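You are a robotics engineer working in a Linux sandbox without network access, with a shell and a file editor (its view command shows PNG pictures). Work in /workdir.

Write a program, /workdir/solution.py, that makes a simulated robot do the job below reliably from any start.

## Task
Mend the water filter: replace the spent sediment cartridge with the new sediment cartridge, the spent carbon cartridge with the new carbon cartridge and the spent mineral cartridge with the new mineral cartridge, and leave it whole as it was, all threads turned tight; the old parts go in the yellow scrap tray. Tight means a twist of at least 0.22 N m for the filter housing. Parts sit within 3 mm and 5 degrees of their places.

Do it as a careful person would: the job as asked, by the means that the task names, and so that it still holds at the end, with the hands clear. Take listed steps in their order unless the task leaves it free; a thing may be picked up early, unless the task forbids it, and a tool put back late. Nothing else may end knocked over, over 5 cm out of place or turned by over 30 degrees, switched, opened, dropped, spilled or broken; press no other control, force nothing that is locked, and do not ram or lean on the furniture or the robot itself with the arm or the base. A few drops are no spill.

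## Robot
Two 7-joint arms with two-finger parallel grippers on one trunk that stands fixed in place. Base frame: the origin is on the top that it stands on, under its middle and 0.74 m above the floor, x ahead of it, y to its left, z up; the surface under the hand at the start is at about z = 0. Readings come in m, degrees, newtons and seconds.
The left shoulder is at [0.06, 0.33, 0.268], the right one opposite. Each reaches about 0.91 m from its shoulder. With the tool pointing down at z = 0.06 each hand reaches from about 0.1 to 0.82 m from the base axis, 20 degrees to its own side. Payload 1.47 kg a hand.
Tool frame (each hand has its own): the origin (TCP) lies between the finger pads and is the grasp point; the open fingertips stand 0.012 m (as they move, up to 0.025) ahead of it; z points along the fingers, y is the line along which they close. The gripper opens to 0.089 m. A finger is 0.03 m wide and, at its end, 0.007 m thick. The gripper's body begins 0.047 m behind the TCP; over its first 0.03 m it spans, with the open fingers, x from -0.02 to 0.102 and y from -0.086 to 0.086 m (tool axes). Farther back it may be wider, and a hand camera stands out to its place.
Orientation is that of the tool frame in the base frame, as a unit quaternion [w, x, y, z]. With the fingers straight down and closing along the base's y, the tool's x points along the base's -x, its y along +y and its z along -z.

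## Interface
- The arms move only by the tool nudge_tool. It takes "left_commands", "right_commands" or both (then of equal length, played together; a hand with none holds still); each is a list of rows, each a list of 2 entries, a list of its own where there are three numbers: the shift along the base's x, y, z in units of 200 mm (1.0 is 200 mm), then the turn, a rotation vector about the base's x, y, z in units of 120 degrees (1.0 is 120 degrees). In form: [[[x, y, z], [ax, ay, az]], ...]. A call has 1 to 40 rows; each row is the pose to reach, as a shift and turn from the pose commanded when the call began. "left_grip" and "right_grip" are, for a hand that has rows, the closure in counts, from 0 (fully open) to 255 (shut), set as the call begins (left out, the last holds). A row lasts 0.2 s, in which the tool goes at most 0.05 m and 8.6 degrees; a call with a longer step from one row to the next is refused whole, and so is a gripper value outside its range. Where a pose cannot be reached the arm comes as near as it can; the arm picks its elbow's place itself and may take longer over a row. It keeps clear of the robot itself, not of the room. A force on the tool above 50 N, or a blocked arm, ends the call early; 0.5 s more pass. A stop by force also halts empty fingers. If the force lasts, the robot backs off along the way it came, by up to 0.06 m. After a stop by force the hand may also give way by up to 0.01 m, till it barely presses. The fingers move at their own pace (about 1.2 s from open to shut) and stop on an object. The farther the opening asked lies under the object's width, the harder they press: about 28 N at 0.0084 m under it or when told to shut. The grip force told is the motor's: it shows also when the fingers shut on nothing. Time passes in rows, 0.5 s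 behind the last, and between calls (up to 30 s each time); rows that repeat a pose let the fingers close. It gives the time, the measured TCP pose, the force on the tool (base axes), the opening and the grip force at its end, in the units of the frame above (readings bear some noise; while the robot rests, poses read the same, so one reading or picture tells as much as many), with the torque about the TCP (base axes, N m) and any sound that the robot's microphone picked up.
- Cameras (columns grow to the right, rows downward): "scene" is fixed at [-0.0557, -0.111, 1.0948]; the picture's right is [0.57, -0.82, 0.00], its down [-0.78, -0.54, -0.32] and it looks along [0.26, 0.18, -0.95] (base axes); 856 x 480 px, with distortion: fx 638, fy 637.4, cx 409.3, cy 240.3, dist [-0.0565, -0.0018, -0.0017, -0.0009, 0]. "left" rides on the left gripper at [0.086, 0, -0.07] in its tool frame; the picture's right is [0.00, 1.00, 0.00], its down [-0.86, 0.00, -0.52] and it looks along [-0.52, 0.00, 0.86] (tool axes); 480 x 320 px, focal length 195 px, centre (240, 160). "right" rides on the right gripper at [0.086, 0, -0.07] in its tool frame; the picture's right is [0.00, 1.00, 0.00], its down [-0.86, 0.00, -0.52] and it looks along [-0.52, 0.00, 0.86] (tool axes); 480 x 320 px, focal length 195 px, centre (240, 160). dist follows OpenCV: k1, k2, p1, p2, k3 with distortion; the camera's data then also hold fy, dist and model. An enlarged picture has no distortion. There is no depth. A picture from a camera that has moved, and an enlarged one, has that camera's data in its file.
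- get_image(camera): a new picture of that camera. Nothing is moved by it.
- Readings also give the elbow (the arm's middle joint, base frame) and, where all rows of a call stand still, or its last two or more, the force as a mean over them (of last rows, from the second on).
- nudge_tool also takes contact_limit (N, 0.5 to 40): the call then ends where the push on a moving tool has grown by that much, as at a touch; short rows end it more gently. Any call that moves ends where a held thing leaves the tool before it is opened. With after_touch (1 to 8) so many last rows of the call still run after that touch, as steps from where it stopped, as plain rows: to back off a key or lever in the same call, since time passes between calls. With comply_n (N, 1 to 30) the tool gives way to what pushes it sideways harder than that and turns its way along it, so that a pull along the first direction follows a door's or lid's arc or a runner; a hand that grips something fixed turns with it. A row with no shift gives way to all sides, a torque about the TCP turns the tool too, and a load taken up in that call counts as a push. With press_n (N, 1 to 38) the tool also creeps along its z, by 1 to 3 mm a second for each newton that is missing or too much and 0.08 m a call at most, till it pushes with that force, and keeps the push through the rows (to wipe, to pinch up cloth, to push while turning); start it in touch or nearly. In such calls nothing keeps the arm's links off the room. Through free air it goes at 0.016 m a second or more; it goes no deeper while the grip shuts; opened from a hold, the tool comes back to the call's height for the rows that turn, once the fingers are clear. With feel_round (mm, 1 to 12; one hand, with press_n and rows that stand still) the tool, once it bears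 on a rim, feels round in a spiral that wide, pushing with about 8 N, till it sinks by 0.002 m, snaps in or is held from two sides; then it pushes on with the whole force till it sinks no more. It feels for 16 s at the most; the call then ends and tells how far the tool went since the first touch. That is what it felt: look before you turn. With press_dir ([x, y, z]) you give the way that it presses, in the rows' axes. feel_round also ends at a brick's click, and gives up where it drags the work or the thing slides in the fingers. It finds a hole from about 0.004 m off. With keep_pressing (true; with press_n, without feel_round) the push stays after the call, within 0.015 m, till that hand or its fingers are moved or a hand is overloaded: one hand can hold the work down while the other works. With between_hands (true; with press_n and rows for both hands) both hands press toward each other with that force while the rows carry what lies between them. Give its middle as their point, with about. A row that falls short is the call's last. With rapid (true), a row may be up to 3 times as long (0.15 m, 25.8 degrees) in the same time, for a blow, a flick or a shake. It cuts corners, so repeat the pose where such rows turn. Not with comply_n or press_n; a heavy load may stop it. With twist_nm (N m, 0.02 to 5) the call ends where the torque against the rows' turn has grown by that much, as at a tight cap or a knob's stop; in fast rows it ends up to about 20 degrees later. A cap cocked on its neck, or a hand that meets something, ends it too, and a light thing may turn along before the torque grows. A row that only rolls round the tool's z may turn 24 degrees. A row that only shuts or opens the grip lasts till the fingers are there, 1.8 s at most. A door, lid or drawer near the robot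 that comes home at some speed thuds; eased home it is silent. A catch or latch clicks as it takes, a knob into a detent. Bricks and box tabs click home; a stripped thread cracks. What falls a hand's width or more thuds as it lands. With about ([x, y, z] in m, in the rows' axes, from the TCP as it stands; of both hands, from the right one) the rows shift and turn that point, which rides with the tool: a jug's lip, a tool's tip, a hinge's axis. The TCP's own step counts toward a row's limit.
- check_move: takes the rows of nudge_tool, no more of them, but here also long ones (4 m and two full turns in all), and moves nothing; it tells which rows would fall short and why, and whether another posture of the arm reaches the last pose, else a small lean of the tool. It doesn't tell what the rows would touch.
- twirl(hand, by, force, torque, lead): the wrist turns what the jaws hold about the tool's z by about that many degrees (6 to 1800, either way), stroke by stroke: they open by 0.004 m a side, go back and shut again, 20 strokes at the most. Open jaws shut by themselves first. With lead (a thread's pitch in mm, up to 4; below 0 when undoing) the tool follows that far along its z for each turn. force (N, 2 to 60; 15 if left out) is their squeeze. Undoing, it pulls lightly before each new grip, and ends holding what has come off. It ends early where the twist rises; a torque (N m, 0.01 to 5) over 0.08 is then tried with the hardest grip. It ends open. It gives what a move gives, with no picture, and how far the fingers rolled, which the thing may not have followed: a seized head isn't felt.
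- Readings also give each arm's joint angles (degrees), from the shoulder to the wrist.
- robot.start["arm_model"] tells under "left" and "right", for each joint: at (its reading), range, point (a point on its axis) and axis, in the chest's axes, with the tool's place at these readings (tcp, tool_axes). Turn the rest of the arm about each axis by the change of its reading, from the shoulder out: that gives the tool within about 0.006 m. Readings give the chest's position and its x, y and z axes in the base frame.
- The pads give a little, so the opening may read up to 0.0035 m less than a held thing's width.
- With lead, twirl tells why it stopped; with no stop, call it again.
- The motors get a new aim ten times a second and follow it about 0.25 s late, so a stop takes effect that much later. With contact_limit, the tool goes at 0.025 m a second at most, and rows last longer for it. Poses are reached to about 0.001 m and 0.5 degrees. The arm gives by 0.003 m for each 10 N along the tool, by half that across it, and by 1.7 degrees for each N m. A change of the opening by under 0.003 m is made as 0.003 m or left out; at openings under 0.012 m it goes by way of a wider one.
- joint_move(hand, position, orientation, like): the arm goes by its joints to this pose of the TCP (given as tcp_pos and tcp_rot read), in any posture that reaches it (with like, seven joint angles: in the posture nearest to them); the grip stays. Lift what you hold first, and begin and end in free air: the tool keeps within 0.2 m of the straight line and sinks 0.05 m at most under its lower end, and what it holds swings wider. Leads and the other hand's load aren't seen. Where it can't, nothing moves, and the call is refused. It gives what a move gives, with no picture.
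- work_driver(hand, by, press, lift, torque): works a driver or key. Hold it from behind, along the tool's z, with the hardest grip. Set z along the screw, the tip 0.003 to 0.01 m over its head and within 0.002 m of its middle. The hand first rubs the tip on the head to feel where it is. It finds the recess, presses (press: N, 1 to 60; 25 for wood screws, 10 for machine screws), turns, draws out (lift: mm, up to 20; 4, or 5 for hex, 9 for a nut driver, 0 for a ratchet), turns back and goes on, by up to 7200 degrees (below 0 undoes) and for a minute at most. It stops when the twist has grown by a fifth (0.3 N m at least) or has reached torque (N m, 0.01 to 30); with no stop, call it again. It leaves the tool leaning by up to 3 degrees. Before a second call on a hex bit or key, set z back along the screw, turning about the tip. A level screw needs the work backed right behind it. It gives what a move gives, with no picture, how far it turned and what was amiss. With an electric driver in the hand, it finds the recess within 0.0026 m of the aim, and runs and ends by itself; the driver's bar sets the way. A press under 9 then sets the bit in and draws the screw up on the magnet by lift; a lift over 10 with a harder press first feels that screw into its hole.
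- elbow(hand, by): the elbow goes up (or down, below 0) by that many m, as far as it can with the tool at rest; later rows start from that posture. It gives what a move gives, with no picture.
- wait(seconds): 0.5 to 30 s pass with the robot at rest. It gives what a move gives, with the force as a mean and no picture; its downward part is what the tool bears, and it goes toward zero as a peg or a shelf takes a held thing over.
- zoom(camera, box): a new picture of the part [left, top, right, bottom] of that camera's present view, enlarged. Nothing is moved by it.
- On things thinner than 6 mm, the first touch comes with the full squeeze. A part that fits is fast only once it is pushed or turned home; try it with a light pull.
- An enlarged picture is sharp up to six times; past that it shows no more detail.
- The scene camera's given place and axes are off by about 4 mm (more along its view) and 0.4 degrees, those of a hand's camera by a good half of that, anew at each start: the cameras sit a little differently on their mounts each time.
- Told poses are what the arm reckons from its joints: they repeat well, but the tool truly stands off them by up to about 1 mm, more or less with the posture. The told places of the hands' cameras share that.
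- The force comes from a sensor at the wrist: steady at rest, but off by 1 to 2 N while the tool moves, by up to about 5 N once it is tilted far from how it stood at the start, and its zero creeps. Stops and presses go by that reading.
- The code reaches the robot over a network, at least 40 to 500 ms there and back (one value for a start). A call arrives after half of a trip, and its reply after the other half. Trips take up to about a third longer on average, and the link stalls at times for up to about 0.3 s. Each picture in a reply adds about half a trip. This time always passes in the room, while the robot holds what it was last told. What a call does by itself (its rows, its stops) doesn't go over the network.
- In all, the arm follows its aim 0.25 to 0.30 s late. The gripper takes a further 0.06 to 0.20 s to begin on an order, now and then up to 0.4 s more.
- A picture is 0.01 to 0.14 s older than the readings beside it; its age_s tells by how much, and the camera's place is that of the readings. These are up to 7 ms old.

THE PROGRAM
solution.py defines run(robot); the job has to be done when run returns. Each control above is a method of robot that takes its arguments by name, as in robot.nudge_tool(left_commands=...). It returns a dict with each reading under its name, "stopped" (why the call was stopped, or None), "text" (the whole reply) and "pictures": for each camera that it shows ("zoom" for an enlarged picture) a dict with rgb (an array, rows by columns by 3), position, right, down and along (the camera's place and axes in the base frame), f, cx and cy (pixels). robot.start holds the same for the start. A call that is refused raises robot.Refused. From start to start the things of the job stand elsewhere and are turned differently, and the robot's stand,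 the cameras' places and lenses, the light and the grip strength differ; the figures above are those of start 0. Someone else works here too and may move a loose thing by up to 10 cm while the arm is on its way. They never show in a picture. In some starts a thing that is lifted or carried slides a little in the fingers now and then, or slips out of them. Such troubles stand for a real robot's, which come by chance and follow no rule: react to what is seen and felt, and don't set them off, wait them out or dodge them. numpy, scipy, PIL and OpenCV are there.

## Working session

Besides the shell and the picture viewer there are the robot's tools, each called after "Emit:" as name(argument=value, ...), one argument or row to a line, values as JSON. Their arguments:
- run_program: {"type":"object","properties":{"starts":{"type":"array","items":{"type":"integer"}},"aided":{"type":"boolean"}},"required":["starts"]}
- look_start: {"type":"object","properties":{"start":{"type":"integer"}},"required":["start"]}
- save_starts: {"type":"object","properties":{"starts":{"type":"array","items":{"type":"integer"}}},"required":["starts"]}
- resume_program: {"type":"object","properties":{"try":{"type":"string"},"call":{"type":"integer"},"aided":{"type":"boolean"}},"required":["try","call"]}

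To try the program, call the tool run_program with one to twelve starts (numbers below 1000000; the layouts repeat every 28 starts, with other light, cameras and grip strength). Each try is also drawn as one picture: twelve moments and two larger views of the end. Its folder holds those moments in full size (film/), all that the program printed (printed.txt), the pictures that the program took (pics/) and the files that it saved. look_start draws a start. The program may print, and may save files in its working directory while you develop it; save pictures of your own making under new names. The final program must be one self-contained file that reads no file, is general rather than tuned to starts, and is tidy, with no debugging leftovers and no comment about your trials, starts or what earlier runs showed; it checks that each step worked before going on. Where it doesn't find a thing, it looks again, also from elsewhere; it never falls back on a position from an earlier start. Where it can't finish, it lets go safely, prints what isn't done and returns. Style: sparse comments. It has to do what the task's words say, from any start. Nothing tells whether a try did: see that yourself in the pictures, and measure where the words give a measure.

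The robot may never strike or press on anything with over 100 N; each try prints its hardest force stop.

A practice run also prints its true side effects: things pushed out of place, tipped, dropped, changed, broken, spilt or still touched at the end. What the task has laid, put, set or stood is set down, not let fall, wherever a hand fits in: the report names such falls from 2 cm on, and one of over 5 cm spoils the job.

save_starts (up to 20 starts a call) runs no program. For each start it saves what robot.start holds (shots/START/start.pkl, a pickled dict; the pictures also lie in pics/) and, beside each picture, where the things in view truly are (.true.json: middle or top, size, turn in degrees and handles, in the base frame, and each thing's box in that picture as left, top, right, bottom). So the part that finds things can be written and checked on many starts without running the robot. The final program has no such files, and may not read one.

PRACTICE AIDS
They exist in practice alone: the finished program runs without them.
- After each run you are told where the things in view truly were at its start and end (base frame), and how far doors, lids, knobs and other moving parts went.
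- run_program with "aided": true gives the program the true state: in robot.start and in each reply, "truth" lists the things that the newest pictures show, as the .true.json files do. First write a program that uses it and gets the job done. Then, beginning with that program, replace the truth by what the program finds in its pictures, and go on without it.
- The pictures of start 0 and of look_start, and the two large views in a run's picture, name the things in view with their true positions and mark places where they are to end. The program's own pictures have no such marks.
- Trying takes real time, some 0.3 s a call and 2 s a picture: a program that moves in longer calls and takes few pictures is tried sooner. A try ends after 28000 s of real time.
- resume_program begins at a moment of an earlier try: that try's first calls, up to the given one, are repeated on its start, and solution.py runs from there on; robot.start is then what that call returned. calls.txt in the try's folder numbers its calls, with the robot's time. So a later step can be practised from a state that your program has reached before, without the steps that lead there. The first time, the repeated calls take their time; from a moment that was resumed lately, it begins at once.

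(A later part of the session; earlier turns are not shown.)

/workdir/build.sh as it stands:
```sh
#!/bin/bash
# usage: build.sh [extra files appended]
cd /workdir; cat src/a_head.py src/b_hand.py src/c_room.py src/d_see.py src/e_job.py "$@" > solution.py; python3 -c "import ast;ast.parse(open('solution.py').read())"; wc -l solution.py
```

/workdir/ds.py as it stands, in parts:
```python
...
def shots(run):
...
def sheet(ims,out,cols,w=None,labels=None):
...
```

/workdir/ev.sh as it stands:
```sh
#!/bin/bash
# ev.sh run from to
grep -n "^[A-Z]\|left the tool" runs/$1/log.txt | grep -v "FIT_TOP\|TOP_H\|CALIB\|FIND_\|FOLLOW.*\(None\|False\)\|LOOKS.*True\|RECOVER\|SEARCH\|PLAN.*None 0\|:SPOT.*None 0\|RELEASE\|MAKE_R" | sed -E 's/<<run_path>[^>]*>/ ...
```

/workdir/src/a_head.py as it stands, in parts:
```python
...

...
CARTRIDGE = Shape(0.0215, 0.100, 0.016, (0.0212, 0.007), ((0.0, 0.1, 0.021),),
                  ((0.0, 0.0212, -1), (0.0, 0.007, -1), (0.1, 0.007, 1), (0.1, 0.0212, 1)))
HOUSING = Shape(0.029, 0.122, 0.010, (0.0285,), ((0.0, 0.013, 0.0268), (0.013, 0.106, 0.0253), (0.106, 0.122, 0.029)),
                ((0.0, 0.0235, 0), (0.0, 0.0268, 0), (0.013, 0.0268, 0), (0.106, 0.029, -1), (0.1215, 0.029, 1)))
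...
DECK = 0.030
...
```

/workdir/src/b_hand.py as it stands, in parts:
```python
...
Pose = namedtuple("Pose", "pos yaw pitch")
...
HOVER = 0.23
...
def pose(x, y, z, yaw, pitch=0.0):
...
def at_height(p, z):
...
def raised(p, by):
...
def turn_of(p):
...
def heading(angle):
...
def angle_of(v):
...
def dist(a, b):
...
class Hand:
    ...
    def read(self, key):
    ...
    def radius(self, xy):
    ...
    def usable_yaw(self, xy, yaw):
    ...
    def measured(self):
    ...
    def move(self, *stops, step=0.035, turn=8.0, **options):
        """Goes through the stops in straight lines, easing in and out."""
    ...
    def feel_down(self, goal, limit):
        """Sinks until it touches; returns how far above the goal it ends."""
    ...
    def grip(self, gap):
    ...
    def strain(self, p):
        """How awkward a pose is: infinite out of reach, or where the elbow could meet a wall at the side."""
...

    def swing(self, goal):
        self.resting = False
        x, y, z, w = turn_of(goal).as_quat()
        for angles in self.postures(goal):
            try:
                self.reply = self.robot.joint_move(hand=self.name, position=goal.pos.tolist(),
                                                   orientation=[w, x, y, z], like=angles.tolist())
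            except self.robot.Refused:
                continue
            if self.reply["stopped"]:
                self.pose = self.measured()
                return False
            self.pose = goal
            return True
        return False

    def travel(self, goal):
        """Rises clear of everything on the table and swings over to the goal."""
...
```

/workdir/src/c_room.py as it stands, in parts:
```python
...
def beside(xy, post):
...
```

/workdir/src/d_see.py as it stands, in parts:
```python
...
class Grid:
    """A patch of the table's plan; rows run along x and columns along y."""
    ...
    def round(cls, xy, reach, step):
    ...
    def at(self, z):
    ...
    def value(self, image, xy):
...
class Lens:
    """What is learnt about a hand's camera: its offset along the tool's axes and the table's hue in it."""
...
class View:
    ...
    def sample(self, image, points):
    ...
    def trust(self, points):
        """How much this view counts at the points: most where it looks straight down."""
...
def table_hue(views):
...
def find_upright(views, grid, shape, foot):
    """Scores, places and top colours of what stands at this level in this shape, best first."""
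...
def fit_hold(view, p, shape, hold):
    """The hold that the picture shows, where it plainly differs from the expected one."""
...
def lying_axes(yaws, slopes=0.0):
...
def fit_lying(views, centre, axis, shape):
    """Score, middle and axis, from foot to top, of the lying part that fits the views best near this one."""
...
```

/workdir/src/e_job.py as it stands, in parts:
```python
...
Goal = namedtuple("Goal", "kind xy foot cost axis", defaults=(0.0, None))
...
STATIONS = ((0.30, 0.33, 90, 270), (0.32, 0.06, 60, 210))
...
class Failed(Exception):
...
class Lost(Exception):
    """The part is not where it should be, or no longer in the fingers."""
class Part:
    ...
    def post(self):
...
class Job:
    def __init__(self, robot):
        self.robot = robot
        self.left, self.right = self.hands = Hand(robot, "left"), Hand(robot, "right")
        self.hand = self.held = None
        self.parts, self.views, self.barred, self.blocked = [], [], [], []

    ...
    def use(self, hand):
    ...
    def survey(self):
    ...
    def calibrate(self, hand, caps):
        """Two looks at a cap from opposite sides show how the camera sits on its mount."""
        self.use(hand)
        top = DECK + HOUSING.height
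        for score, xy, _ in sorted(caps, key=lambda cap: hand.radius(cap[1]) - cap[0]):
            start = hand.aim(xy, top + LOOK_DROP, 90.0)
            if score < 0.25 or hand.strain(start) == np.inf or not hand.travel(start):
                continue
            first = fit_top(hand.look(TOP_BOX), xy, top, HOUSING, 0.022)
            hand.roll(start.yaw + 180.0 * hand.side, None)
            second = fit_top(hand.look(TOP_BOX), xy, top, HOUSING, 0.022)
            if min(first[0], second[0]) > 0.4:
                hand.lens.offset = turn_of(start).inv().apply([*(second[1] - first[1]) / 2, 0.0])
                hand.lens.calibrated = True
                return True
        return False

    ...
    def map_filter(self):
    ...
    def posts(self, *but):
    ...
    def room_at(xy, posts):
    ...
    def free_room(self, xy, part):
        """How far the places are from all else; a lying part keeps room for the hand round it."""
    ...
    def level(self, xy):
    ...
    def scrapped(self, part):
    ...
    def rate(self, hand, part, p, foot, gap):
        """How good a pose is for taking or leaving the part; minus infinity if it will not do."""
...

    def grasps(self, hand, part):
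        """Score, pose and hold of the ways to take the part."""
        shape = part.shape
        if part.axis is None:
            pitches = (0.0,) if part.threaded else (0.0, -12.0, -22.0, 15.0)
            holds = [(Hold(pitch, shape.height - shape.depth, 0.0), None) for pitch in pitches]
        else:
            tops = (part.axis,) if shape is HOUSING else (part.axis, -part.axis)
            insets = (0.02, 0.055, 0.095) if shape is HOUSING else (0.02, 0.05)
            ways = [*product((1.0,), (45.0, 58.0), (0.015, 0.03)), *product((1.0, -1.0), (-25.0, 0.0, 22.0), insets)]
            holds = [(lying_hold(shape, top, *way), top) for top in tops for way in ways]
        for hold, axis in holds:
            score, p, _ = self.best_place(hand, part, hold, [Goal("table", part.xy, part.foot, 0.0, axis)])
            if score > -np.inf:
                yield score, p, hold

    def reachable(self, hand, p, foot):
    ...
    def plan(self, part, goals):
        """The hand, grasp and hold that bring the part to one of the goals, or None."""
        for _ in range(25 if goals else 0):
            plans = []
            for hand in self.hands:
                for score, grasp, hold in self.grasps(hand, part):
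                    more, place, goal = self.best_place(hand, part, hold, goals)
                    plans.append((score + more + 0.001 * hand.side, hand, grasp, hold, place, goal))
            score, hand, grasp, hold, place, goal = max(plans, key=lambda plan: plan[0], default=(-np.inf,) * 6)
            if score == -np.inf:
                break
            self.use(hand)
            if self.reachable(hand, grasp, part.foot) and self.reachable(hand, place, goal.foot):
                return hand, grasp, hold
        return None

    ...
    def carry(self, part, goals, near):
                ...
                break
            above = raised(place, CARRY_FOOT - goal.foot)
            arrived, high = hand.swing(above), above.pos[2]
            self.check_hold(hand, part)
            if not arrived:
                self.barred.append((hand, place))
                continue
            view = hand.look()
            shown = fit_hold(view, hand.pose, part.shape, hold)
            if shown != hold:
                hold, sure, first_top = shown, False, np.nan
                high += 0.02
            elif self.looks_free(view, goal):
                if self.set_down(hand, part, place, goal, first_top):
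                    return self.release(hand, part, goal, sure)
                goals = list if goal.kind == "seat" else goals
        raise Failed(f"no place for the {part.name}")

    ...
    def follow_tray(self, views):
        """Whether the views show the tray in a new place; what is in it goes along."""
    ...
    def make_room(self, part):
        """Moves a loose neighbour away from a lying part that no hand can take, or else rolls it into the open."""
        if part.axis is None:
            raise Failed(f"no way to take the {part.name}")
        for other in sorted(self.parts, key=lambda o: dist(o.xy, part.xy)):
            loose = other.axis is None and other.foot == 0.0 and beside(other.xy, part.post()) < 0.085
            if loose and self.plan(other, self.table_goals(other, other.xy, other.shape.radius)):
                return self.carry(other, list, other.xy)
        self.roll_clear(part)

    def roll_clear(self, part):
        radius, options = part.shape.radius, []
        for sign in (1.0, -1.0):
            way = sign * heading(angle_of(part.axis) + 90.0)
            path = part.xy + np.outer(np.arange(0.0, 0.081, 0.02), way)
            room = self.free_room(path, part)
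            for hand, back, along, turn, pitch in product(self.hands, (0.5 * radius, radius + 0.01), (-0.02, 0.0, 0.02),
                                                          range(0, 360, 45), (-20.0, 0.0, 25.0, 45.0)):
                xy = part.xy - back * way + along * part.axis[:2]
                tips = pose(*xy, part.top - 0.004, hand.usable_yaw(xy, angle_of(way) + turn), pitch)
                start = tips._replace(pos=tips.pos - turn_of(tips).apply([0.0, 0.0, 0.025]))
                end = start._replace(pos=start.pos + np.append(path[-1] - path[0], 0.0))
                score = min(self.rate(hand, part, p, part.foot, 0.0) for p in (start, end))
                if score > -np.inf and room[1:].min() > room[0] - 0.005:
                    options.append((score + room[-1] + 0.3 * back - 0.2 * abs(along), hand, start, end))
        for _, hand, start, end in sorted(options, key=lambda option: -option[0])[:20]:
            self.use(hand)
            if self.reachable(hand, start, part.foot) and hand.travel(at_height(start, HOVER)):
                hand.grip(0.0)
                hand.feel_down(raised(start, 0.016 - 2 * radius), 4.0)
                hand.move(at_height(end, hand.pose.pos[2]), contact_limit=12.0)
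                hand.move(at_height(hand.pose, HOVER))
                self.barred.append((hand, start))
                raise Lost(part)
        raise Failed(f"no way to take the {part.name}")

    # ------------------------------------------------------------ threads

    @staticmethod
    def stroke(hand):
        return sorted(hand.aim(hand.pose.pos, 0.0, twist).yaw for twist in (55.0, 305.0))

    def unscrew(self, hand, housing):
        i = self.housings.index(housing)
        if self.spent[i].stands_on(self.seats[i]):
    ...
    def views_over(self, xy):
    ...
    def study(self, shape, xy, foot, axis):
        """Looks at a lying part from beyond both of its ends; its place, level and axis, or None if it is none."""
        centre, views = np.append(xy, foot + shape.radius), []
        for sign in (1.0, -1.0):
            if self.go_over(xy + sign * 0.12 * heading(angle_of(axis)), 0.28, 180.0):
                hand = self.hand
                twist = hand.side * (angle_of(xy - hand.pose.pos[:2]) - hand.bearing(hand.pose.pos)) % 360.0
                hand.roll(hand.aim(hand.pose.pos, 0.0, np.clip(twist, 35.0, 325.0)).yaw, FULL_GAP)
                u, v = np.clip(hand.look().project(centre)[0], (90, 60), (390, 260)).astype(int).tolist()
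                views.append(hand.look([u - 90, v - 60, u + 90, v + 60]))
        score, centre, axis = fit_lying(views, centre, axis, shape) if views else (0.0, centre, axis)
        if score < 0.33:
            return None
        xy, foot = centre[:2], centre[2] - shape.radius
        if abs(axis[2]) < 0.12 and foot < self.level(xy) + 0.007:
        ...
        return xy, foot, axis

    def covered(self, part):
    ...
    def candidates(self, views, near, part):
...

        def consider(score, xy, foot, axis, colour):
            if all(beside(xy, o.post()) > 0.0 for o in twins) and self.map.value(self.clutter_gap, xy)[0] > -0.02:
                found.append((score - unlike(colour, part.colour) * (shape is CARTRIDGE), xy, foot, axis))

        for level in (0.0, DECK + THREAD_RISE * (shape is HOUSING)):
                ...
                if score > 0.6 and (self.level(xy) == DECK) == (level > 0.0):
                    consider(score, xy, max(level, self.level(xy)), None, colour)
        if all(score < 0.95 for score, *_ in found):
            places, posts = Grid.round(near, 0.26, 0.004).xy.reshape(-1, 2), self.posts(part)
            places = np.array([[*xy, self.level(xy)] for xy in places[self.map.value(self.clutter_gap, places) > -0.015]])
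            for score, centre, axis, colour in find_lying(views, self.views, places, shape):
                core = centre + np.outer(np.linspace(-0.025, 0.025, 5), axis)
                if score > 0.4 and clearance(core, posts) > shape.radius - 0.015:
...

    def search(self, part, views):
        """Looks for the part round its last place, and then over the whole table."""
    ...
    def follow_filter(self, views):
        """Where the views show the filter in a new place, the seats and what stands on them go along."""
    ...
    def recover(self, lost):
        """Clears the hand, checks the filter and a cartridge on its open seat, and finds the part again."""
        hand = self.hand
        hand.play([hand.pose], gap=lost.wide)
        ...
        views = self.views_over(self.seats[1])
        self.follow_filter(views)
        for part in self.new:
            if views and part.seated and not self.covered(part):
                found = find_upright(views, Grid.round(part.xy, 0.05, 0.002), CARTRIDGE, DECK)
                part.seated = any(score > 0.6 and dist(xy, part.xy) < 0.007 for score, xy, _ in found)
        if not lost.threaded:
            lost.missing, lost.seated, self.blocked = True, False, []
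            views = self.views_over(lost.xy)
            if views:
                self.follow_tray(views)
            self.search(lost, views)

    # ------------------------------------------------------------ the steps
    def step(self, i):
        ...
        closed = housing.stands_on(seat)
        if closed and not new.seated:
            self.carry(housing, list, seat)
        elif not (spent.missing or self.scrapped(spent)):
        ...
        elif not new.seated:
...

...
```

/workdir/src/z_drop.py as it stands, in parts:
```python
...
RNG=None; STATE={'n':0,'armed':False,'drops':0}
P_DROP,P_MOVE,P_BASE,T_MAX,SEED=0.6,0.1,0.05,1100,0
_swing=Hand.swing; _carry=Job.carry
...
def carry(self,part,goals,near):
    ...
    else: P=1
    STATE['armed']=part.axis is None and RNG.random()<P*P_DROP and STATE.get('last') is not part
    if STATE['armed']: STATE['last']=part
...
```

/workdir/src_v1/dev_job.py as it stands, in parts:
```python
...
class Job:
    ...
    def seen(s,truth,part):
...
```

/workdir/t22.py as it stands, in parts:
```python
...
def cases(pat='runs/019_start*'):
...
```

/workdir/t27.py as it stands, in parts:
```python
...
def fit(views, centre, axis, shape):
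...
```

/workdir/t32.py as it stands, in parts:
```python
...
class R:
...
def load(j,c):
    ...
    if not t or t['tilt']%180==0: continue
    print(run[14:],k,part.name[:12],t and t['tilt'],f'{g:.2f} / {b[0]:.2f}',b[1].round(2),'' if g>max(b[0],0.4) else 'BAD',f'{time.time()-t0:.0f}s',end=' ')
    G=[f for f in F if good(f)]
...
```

```bash
cd /workdir && cp -r src src_v2 && python3 - <<'E'
import re
def sub(f,a,b):
    s=open(f).read(); assert s.count(a)==1,(f,a,s.count(a)); open(f,'w').write(s.replace(a,b))
J='src/e_job.py'; H='src/b_hand.py'; A='src/a_head.py'
sub(J,"if score < 0.25 or hand.strain(start) == np.inf or not hand.travel(start):","if score < 0.25 or hand.radius(xy) > 0.62 or not hand.travel(start):")
sub(J,'''        """Clears the hand, checks the filter and a cartridge on its open seat, and finds the part again."""
''','''        """Clears the hand, finds the part again, and checks the filter and a cartridge on its open seat."""
''')
sub(J,'''        self.follow_filter(views)
        for part in self.new:
            if views and part.seated and not self.covered(part):
                found = find_upright(views, Grid.round(part.xy, 0.05, 0.002), CARTRIDGE, DECK)
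                part.seated = any(score > 0.6 and dist(xy, part.xy) < 0.007 for score, xy, _ in found)
        if not lost.threaded:
            lost.missing, lost.seated, self.blocked = True, False, []
            views = self.views_over(lost.xy)
            if views:
                self.follow_tray(views)
            self.search(lost, views)
''','''        self.follow_filter(views)
        if not lost.threaded:
            lost.missing, lost.seated, self.blocked = True, False, []
            more = self.views_over(lost.xy)
            if more:
                self.follow_tray(more)
            self.search(lost, views + more)
        for part in self.new:
            if views and part.seated and not self.covered(part):
                found = find_upright(views, Grid.round(part.xy, 0.05, 0.002), CARTRIDGE, DECK)
                part.seated = any(score > 0.6 and dist(xy, part.xy) < 0.007 for score, xy, _ in found)
''')
sub(J,"shown = fit_hold(view, hand.pose, part.shape, hold)\n","shown = fit_hold(view, hand.pose, part.shape, hold) if sure else hold\n")
sub(J,'''        score, centre, axis = fit_lying(views, centre, axis, shape) if views else (0.0, centre, axis)
        if score < 0.33:
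            return None
''','''        flat, along = np.append(xy, self.level(xy) + shape.radius), lying_axes([angle_of(axis)])[0]
        starts = [(centre, axis)] + [(flat + shift * along, along) for shift in (-0.015, 0.0, 0.015)]
        fits = [fit_lying(views, *start, shape) for start in starts if views]
        score, centre, axis = max(fits, key=lambda fit: fit[0], default=(0.0, centre, axis))
        if score < (0.39 if shape is HOUSING else 0.49):
            return None
''')
sub(J,'''        def consider(score, xy, foot, axis, colour):
            if all(beside(xy, o.post()) > 0.0 for o in twins) and self.map.value(self.clutter_gap, xy)[0] > -0.02:
''','''        def consider(score, xy, foot, axis, colour):
            apart = all(beside(xy, o.post()) > 0.0 or foot > o.top - 0.01 for o in twins)
            if apart and self.map.value(self.clutter_gap, xy)[0] > -0.02:
''')
sub(J,'''                    consider(score, xy, max(level, self.level(xy)), None, colour)
''','''                    consider(score, xy, max(level, self.level(xy)), None, colour)
        for under in (o for o in self.housings if o.threaded and dist(o.xy, near) < 0.26):
            for score, xy, colour in find_upright(views, Grid.round(under.xy, 0.07, 0.002), shape, under.top):
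                if score > 0.7 and dist(xy, under.xy) < 0.03:
                    consider(score, xy, under.top, None, colour)
''')
sub(J,'''        if closed and not new.seated:
''','''        if (closed or housing.axis is not None or housing.foot > 0.0) and not new.seated:
''')
sub(H,'''    def swing(self, goal):
        self.resting = False
        x, y, z, w = turn_of(goal).as_quat()
        for angles in self.postures(goal):
            try:
                self.reply = self.robot.joint_move(hand=self.name, position=goal.pos.tolist(),
                                                   orientation=[w, x, y, z], like=angles.tolist())
            except self.robot.Refused:
                continue
            if self.reply["stopped"]:
                self.pose = self.measured()
                return False
            self.pose = goal
            return True
        return False
''','''    def swing(self, goal):
        """Goes to the goal by the joints; a hand that finds no way from close by the trunk first draws away from it."""
        self.resting = False
        x, y, z, w = turn_of(goal).as_quat()
        postures = self.postures(goal)
        for angles in postures:
            try:
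                self.reply = self.robot.joint_move(hand=self.name, position=goal.pos.tolist(),
                                                   orientation=[w, x, y, z], like=angles.tolist())
            except self.robot.Refused:
                continue
            self.pose = self.measured() if self.reply["stopped"] else goal
            return not self.reply["stopped"]
        away = Pose(self.pose.pos + [0.08, 0.0, 0.04], self.pose.yaw, 0.7 * self.pose.pitch)
        return bool(postures) and self.pose.pos[0] < 0.2 and self.move(away) and self.swing(goal)
''')
E
grep -n "high" src/e_job.py | head -20
```

```text
296:        high = raised(p, CARRY_FOOT - foot)
297:        if hand.postures(high) and hand.reaches(p) and hand.reaches(high):
368:        self.held, high = part, grasp.pos[2] + CARRY_FOOT - part.foot
371:            hand.move(at_height(hand.pose, high), step=0.025)
378:            arrived, high = hand.swing(above), above.pos[2]
387:                high += 0.02
499:        low, high = self.stroke(hand)
502:            hand.roll(high, 0.0)
504:            if count * (high - low) > THREAD_TURN:
520:        low, high = self.stroke(hand)
526:                hand.roll(high, 0.068)
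```

```bash
cd /workdir && python3 - <<'E'
def sub(f,a,b):
    s=open(f).read(); assert s.count(a)==1,(f,a,s.count(a)); open(f,'w').write(s.replace(a,b))
J='src/e_job.py'
s=open(J).read()
i=s.index("    def roll_clear(self, part):"); j=s.index("    # ------------------------------------------------------------ threads")
s=s[:i]+'''    def shoves(self, part):
        """Score, hand, first and last pose of the pushes, from behind or on its back, that give a lying part room."""
        radius, body = part.shape.radius, part.xy + np.outer((-0.04, 0.0, 0.04), part.axis[:2])
        for turn, (behind, far) in product(range(0, 360, 90), ((True, 0.1), (True, 0.05), (False, 0.05))):
            way = heading(angle_of(part.axis) + turn)
            back = 0.02 + (radius if turn % 180 else part.shape.height / 2) if behind else 0.01
            tip = np.append(part.xy - back * way, part.top - 1.4 * radius * behind)
            moved = way * (far - 0.008 if behind else far / 2)
            room = [self.free_room(body + share * moved, part).min() for share in np.linspace(0.0, 1.0, 5)]
            if min(room[1:]) < min(room[0], radius) - 0.005 or any(dist(tip, t) < 0.012 and way @ w > 0.9 for t, w in self.shoved):
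                continue
            gain = min(room[-1], 0.1) + 0.1 * any(any(self.grasps(hand, part, part.xy + moved)) for hand in self.hands)
            for hand, spin, pitch in product(self.hands, range(0, 360, 45 if behind else 180), (-20.0, 0.0, 25.0, 45.0)):
                p = pose(*tip, hand.usable_yaw(tip, angle_of(way) + spin), pitch)
                path = [p._replace(pos=tip - turn_of(p).apply([0.0, 0.0, 0.025]) + [*(s * way), 0.0]) for s in (0.0, far / 2, far)]
                score = min(self.rate(hand, part, q, part.foot, 0.0) for q in path)
                if score > -np.inf:
                    yield score + gain + 0.04 * behind, hand, path[0], path[-1], (tip, way)

    def shove(self, part):
        for _, hand, start, end, push in sorted(self.shoves(part), key=lambda option: -option[0])[:20]:
            self.use(hand)
            if self.reachable(hand, start, part.foot) and hand.travel(at_height(start, HOVER)):
                self.shoved.append(push)
                hand.grip(0.0)
                hand.feel_down(raised(start, -0.007), 4.0)
                hand.move(raised(hand.pose, -0.001))
                hand.move(at_height(end, hand.pose.pos[2]), contact_limit=14.0)
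                hand.move(at_height(hand.pose, HOVER))
                raise Lost(part)
        raise Failed(f"no way to take the {part.name}")

'''+s[j:]
open(J,'w').write(s)
sub(J,"self.roll_clear(part)","self.shove(part)")
sub(J,"or else rolls it into the open","or else shoves it into the open")
sub(J,"self.parts, self.views, self.barred, self.blocked = [], [], [], []","self.parts, self.views, self.barred, self.blocked, self.shoved = [], [], [], [], []")
sub(J,'''    def grasps(self, hand, part):
        """Score, pose and hold of the ways to take the part."""''','''    def grasps(self, hand, part, xy):
        """Score, pose and hold of the ways to take the part at this place."""''')
sub(J,'[Goal("table", part.xy, part.foot, 0.0, axis)]','[Goal("table", xy, part.foot, 0.0, axis)]')
sub(J,"for score, grasp, hold in self.grasps(hand, part):","for score, grasp, hold in self.grasps(hand, part, part.xy):")
sub(J,"if (closed or housing.axis is not None or housing.foot > 0.0) and not new.seated:","if (housing.foot > 0.0 or housing.axis is not None) and not new.seated:")
sub('src/z_dev.py','roll_clear','shove')
E
cat t9.py | head -40; ./ev.sh 022_start131 100 330 230 | head -30
```

```text
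from t1 import *
import sys
def mk2(s):
    l=Lens(); l.offset=s['offset']; l.table=s['table']; return View(s,s['gap'],l,turn_of(Pose(*s['pose'])))
if __name__=='__main__':
  ims=[];lab=[]
  for run in ('runs/017_start13','runs/017_start18'):
    for i,s in enumerate(shots(run)):
        if s['tag'].endswith('reach_round/spot') or 'calib' in s['tag']:
            p=Pose(*s['pose']); c=[t for t in s['truth'] if 'centre' in t and ('cartridge' in t['name'] or 'housing' in t['name'])]
            t=min(c,key=lambda t:dist(t['centre'][:2],p.pos[:2])-0.05*t['centre'][2]); sh=HOUSING if 'hous' in t['name'] else CARTRIDGE
            v=mk2(s); xy=np.array(t['centre'][:2]); z=t['centre'][2]+sh.height/2
            sc,e=fit_top(v,xy,z,sh); u=-heading(p.yaw); d=(e-xy)*1000
            print(run[-2:],s['hand'][0],t['name'][:9],round(d@u,1),round(d@[-u[1],u[0]],1),end=' | ')
            if sh is CARTRIDGE and run.endswith('13'):
                g=Grid.round(xy,0.03,0.00025); im=v.sample(v.rgb,g.at(z))[0].copy()
                for r in sh.rings: cv2.circle(im,(120,120),int(r/0.00025),(255,0,0),1)
                ims.append(im); lab.append(f'{d.round(1)}')
    print()
  sheet(ims,'pics/a.png',4,None,lab)
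100:PLAN (<spent sediment [0.319 0.180] 0.030 None>) -> (left,([0.319 0.180 0.114 ],135.032,0),(0,0.084,0))
108:FEEL_DOWN (([0.320 0.179 0.114 ],135.032,0),5) -> 0.000
115:FIT_HOLD (([ 0.376 -0.223 0.284 ],119.773,0),(0,0.084,0)) -> (0,0.084,0)
122:FEEL_DOWN (([ 0.376 -0.223 0.07 ],119.773,0),4) -> 0.018
123:SET_DOWN (left,<spent sediment [0.320 0.179] 0.030 None>,([ 0.376 -0.223 0.088 ],119.773,0),(tray,[ 0.376 -0.223],0.004,0)) -> True
130:PLAN (<new sediment [0.172 0.142] 0.000 None>) -> (left,([0.172 0.142 0.084],120.784,0),(0,0.084,0))
139:FEEL_DOWN (([0.170 0.141 0.084 ],120.784,0),5) -> 0.000
147:DROPPED new sediment [0.32 0.18 0.284]
167:CANDIDATES ([0.339 0.185],<new sediment [0.339 0.185] 0.000 None>) -> ((1.302,[0.401 0.220],0.001,[0.084 0.996 0.026]),(0.530,[0.351 0.183],0.043,[-0.927 -0.137 -0.347]),(0.527,[ 0.279 -0.063],0.023,[ 0.97 -0.226 -0.088]),(0.5
176:STUDY ([0.401 0.220],0.001,[0.084 0.996 0.026]) -> ([0.402 0.220],0,[-0.080 -0.996 0. ])
178:TRUTH {'name': 'new sediment', 'centre': [0.402, 0.22, 0.02], 'size': [0.043, 0.041, 0.1], 'yaw': -5.0, 'tilt': 90, 'foot_top_z': [-0.009, 0.05]}
183:PLAN (<new carbon [0.356 0.342] 0.000 None>) -> (left,([0.356 0.342 0.084],182.321,0),(0,0.084,0))
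185:PLAN (<new carbon [0.356 0.342] 0.000 None>) -> (left,([0.356 0.342 0.084],182.321,0),(0,0.084,0))
193:FEEL_DOWN (([0.356 0.341 0.084 ],182.321,0),5) -> 0.000
201:DROPPED new carbon [0.406 0.35 0.284]
222:CANDIDATES ([0.425 0.353],<new carbon [0.425 0.353] 0.000 None>) -> ((1.059,[0.402 0.459],0,[ 0.050 -0.996 0.068]),(1.040,[0.476 0.22 ],0.021,[-0.992 0.116 -0.035]),(1.019,[0.477 0.219],0.016,[ 0.989 -0.138 0.039]),(0.764,[0.3
231:STUDY ([0.402 0.459],0,[ 0.050 -0.996 0.068]) -> ([0.402 0.460],0,[-0.026 0.999 0. ])
233:TRUTH {'name': 'new carbon', 'centre': [0.402, 0.461, 0.02], 'size': [0.043, 0.041, 0.1], 'yaw': 1.0, 'tilt': 90, 'foot_top_z': [0.0, 0.041]}
242:FEEL_DOWN (([0.435 0.237 0.037 ],175.386,0),4) -> 0.043
245:ROLL_CLEAR (<new sediment [0.402 0.220] 0.000 [-0.08 -1. 0. ]>) raised Lost()
266:CANDIDATES ([0.402 0.220],<new sediment [0.402 0.220] 0.000 [-0.08 -1. 0. ]>) -> ((1.130,[0.400 0.221],0.001,[ 0.069 0.997 -0.020]),(0.903,[0.475 0.222],0.015,[ 0.991 -0.118 0.061]),(0.742,[0.368 0.100],0.022,[-0.395 0.918 0.0
275:STUDY ([0.400 0.221],0.001,[ 0.069 0.997 -0.020]) -> ([0.400 0.220],0,[-0.076 -0.997 0. ])
277:TRUTH {'name': 'new sediment', 'centre': [0.401, 0.22, 0.02], 'size': [0.043, 0.041, 0.1], 'yaw': -5.0, 'tilt': 90, 'foot_top_z': [-0.009, 0.05]}
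286:FEEL_DOWN (([0.413 0.239 0.037 ],130.615,0),4) -> 0.043
289:ROLL_CLEAR (<new sediment [0.400 0.220] 0.000 [-0.08 -1. 0. ]>) raised Lost()
310:CANDIDATES ([0.400 0.220],<new sediment [0.400 0.220] 0.000 [-0.08 -1. 0. ]>) -> ((1.158,[0.400 0.221 ],0.003,[ 0.079 0.996 -0.009]),(0.885,[0.477 0.221],0.015,[ 0.992 -0.105 0.066]),(0.833,[0.472 0.222],0.006,[-0.994 0.090 -0
319:STUDY ([0.400 0.221 ],0.003,[ 0.079 0.996 -0.009]) -> ([0.401 0.220],0,[-0.079 -0.996 0. ])
321:TRUTH {'name': 'new sediment', 'centre': [0.401, 0.22, 0.02], 'size': [0.043, 0.041, 0.1], 'yaw': -5.0, 'tilt': 90, 'foot_top_z': [-0.009, 0.05]}
330:FEEL_DOWN (([0.414 0.239 0.037 ],220.468,0),4) -> 0.038
```

```bash
cd /workdir && python3 - <<'E'
def sub(f,a,b):
    s=open(f).read(); assert s.count(a)==1,(f,a,s.count(a)); open(f,'w').write(s.replace(a,b))
J='src/e_job.py'
sub(J,"tip = np.append(part.xy - back * way, part.top - 1.4 * radius * behind)","tip = np.append(part.xy - back * way, part.top - (1.4 * radius if behind else 0.006))")
sub(J,'''                hand.feel_down(raised(start, -0.007), 4.0)
                hand.move(raised(hand.pose, -0.001))
''','''                if hand.feel_down(start, 4.0) > 0.001:
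                    hand.move(raised(hand.pose, -0.0015))
''')
E
./build.sh; head -20 t1.py; cat > t38.py <<'E'
from t32 import *
import t32
def job_for(run):
    S=[s for s in shots(run) if s['tag'].startswith('survey')][:8]; allS=shots(run)
    lens={'left':Lens(),'right':Lens()}
    for h in lens: lens[h].offset=[s for s in allS if s['hand']==h][-1]['offset']
    V=[View(s,s['gap'],lens[s['hand']],turn_of(Pose(*s['pose']))) for s in S]
    for l in lens.values(): l.table=table_hue([v for v in V if v.lens is l])
    j=Job(R()); j.look_round=lambda h,st: j.views.extend(V if h is j.left and st is STATIONS else [])
    for h in j.hands: h.move=lambda *a,**k:True; h.rest=lambda:None
    j.views_over=lambda xy:[]; j.calibrate=lambda *a:True
    j.survey(); return j
if __name__=='__main__':
  J={}; seen=[]
  for run,k,c,S in cases(sys.argv[1]):
    t=c['truth']
    if not t or abs(t['tilt']-90)>10 or t['centre'][2]<0 or any(dist(t['centre'],s)<0.006 for s in seen): continue
    seen.append(t['centre'])
    if run not in J:
        try: J[run]=job_for(run)
        except Exception as e: print(run,repr(e)); continue
    j=J[run]; part=load(j,c); j.map_filter(); j.barred=[]; j.shoved=[]
    part.xy=np.array(t['centre'][:2]); part.foot=j.level(part.xy); part.axis=lying_axes([t['yaw']+90])[0]; part.missing=False
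    if any(any(j.grasps(h,part,part.xy)) for h in j.hands): continue
    t0=time.time(); O=sorted(j.shoves(part),key=lambda o:-o[0])
    print(run[5:],k,part.name[:12],part.xy,part.axis.round(1),len(O),f'{time.time()-t0:.0f}s',*[f'{o[0]:.2f} {o[1].name} tip {o[4][0].round(3)} way {o[4][1].round(1)} far {dist(o[2].pos,o[3].pos):.2f} p{o[2].pitch}' for o in O[:1]])
E
python3 t38.py 'runs/022_*'; python3 t38.py 'runs/019_*'
```

```text
1330 solution.py
from ds import *
import time
exec(''.join(open(f'src/{n}.py').read() for n in ('a_head','b_hand','c_room','d_see','e_job')))
def truth(S):
    T={}
    for s in S:
        for t in s['truth']:
            if 'centre' in t: T[t['name']+(str(round(t['centre'][1],2)) if t['name']=='filter housing' else '')]=t
    return T
def setup(run):
    A=shots(run); lens={'left':Lens(),'right':Lens()}
    mk=lambda s:View(s,s['gap'],lens[s['hand']],turn_of(Pose(*s['pose'])))
    S=[s for s in A if s['tag']=='survey']; V=[mk(s) for s in S]
    for l in lens.values(): l.table=table_hue([v for v in V if v.lens is l])
    return A,truth(S),V,mk
022_start122 8 spent carbon [ 0.2   -0.034] [0.1 1.  0. ] 4 0s 0.02 right tip [ 0.19  -0.033  0.037] way [ 1.  -0.1] far 0.05 p-20.0
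022_start123 0 sediment hou [ 0.123 -0.044] [-1.  -0.2  0. ] 24 1s 0.14 right tip [ 0.113 -0.046  0.052] way [1.  0.2] far 0.05 p0.0
022_start123 1 spent sedime [ 0.268 -0.202] [0.5 0.8 0. ] 2 1s 0.07 right tip [ 0.276 -0.207  0.067] way [-0.8  0.5] far 0.05 p45.0
022_start123 4 spent sedime [ 0.272 -0.196] [0.6 0.8 0. ] 2 1s 0.06 right tip [ 0.28  -0.202  0.067] way [-0.8  0.6] far 0.05 p45.0
022_start125 1 new sediment [0.315 0.42 ] [-0.5 -0.9  0. ] 27 1s 0.09 left tip [0.324 0.415 0.037] way [-0.9  0.5] far 0.05 p25.0
022_start125 2 new sediment [0.306 0.427] [-0.6 -0.8  0. ] 21 1s 0.04 left tip [0.266 0.37  0.013] way [0.6 0.8] far 0.05 p0.0
022_start125 3 new sediment [0.258 0.472] [-1.  0.  0.] 0 0s
022_start126 1 spent sedime [0.467 0.122] [ 0.1 -1.   0. ] 49 1s 0.10 left tip [0.46  0.192 0.013] way [ 0.1 -1. ] far 0.10 p-20.0
022_start127 0 sediment hou [0.078 0.02 ] [ 0.5 -0.9  0. ] 35 1s 0.19 left tip [0.039 0.091 0.017] way [ 0.5 -0.9] far 0.10 p25.0
022_start130 7 carbon housi [0.149 0.149] [-0.5 -0.9  0. ] 88 1s 0.19 left tip [0.107 0.08  0.017] way [0.5 0.9] far 0.10 p25.0
022_start131 1 new sediment [0.402 0.22 ] [0.1 1.  0. ] 23 1s 0.00 left tip [0.408 0.29  0.013] way [-0.1 -1. ] far 0.05 p0.0
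022_start131 2 new carbon c [0.402 0.461] [-0.  1.  0.] 0 0s
019_start19 0 sediment hou [0.316 0.29 ] [ 1.  -0.2  0. ] 55 1s 0.21 left tip [0.395 0.27  0.017] way [-1.   0.2] far 0.10 p0.0
019_start19 1 spent sedime [0.488 0.   ] [-0.3 -1.   0. ] 62 1s 0.18 left tip [0.506 0.068 0.013] way [-0.3 -1. ] far 0.10 p25.0
019_start2 1 spent sedime [ 0.232 -0.319] [ 0.1 -1.   0. ] 3 0s 0.04 right tip [ 0.222 -0.25   0.013] way [ 0.1 -1. ] far 0.05 p45.0
019_start4 1 spent sedime [ 0.448 -0.118] [-1.   0.1  0. ] 28 0s 0.14 right tip [ 0.446 -0.159  0.013] way [0.1 1. ] far 0.05 p-20.0
019_start6 0 sediment hou [0.243 0.291] [-1.  0.  0.] 16 1s 0.14 left tip [0.243 0.301 0.052] way [-0. -1.] far 0.05 p0.0
019_start7 2 new sediment [ 0.218 -0.183] [-0.3 -1.   0. ] 56 1s 0.13 right tip [ 0.237 -0.116  0.013] way [-0.3 -1. ] far 0.10 p25.0
```

```bash
cd /workdir && cat > t39.py <<'E'
from t38 import *
ims=[];lab=[]
for spec in sys.argv[1:]:
    r,kk=spec.split(':')
    for run,k,c,S in cases('runs/'+r):
        if k!=int(kk): continue
        j=job_for(run); part=load(j,c); j.map_filter(); t=c['truth']
        g=Grid.round(t['centre'][:2],0.25,0.002); V=[mk2(S[i]) for i in c['shots']]
        tot=0;w=1e-6
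        for v in V:
            im,seen=v.sample(v.rgb,g.at(0.01)); tr=(seen*v.trust(g.at(0.01))**3)[...,None]; tot=tot+im*tr; w=w+tr
        im=(tot/w).astype(np.uint8); cl=j.map.value(j.clutter_gap,g.xy.reshape(-1,2)).reshape(g.xy.shape[:2])
        im[np.abs(cl)<0.002]=(255,0,0); im[np.abs(j.room_at(g.xy,j.posts(part)))<0.0012]=(0,0,255)
        ims.append(im[::-1,::-1].copy()); lab.append(spec)
sheet(ims,'pics/a.png',3,400,lab)
E
python3 t39.py 022_start125:1 022_start125:3 022_start131:2 022_start122:8 022_start123:1 022_start131:1
```

```text
(no output)
```

View /workdir/pics/a.png

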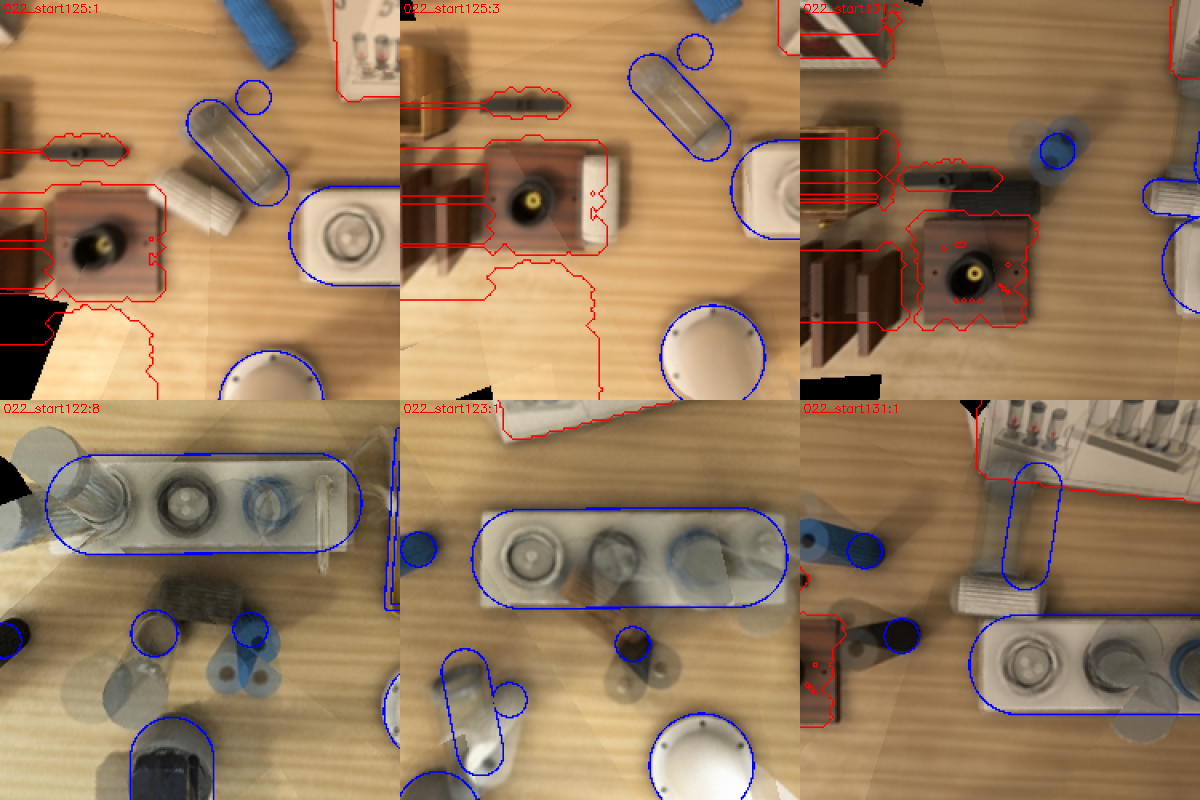

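```bash
cd /workdir && python3 - <<'E'
s=open('src/z_drop.py').read()
s=s.replace("STATE['armed']=part.axis is None and RNG","STATE['armed']=all(p.axis is None or self.scrapped(p) for p in self.parts) and RNG")
s=s.replace("0.6,0.1,0.05,1100,0","0.55,0.08,0.04,1200,1")
open('src/z_drop.py','w').write(s)
E
./build.sh src/z_dev.py src/z_drop.py
```

```text
1437 solution.py
```

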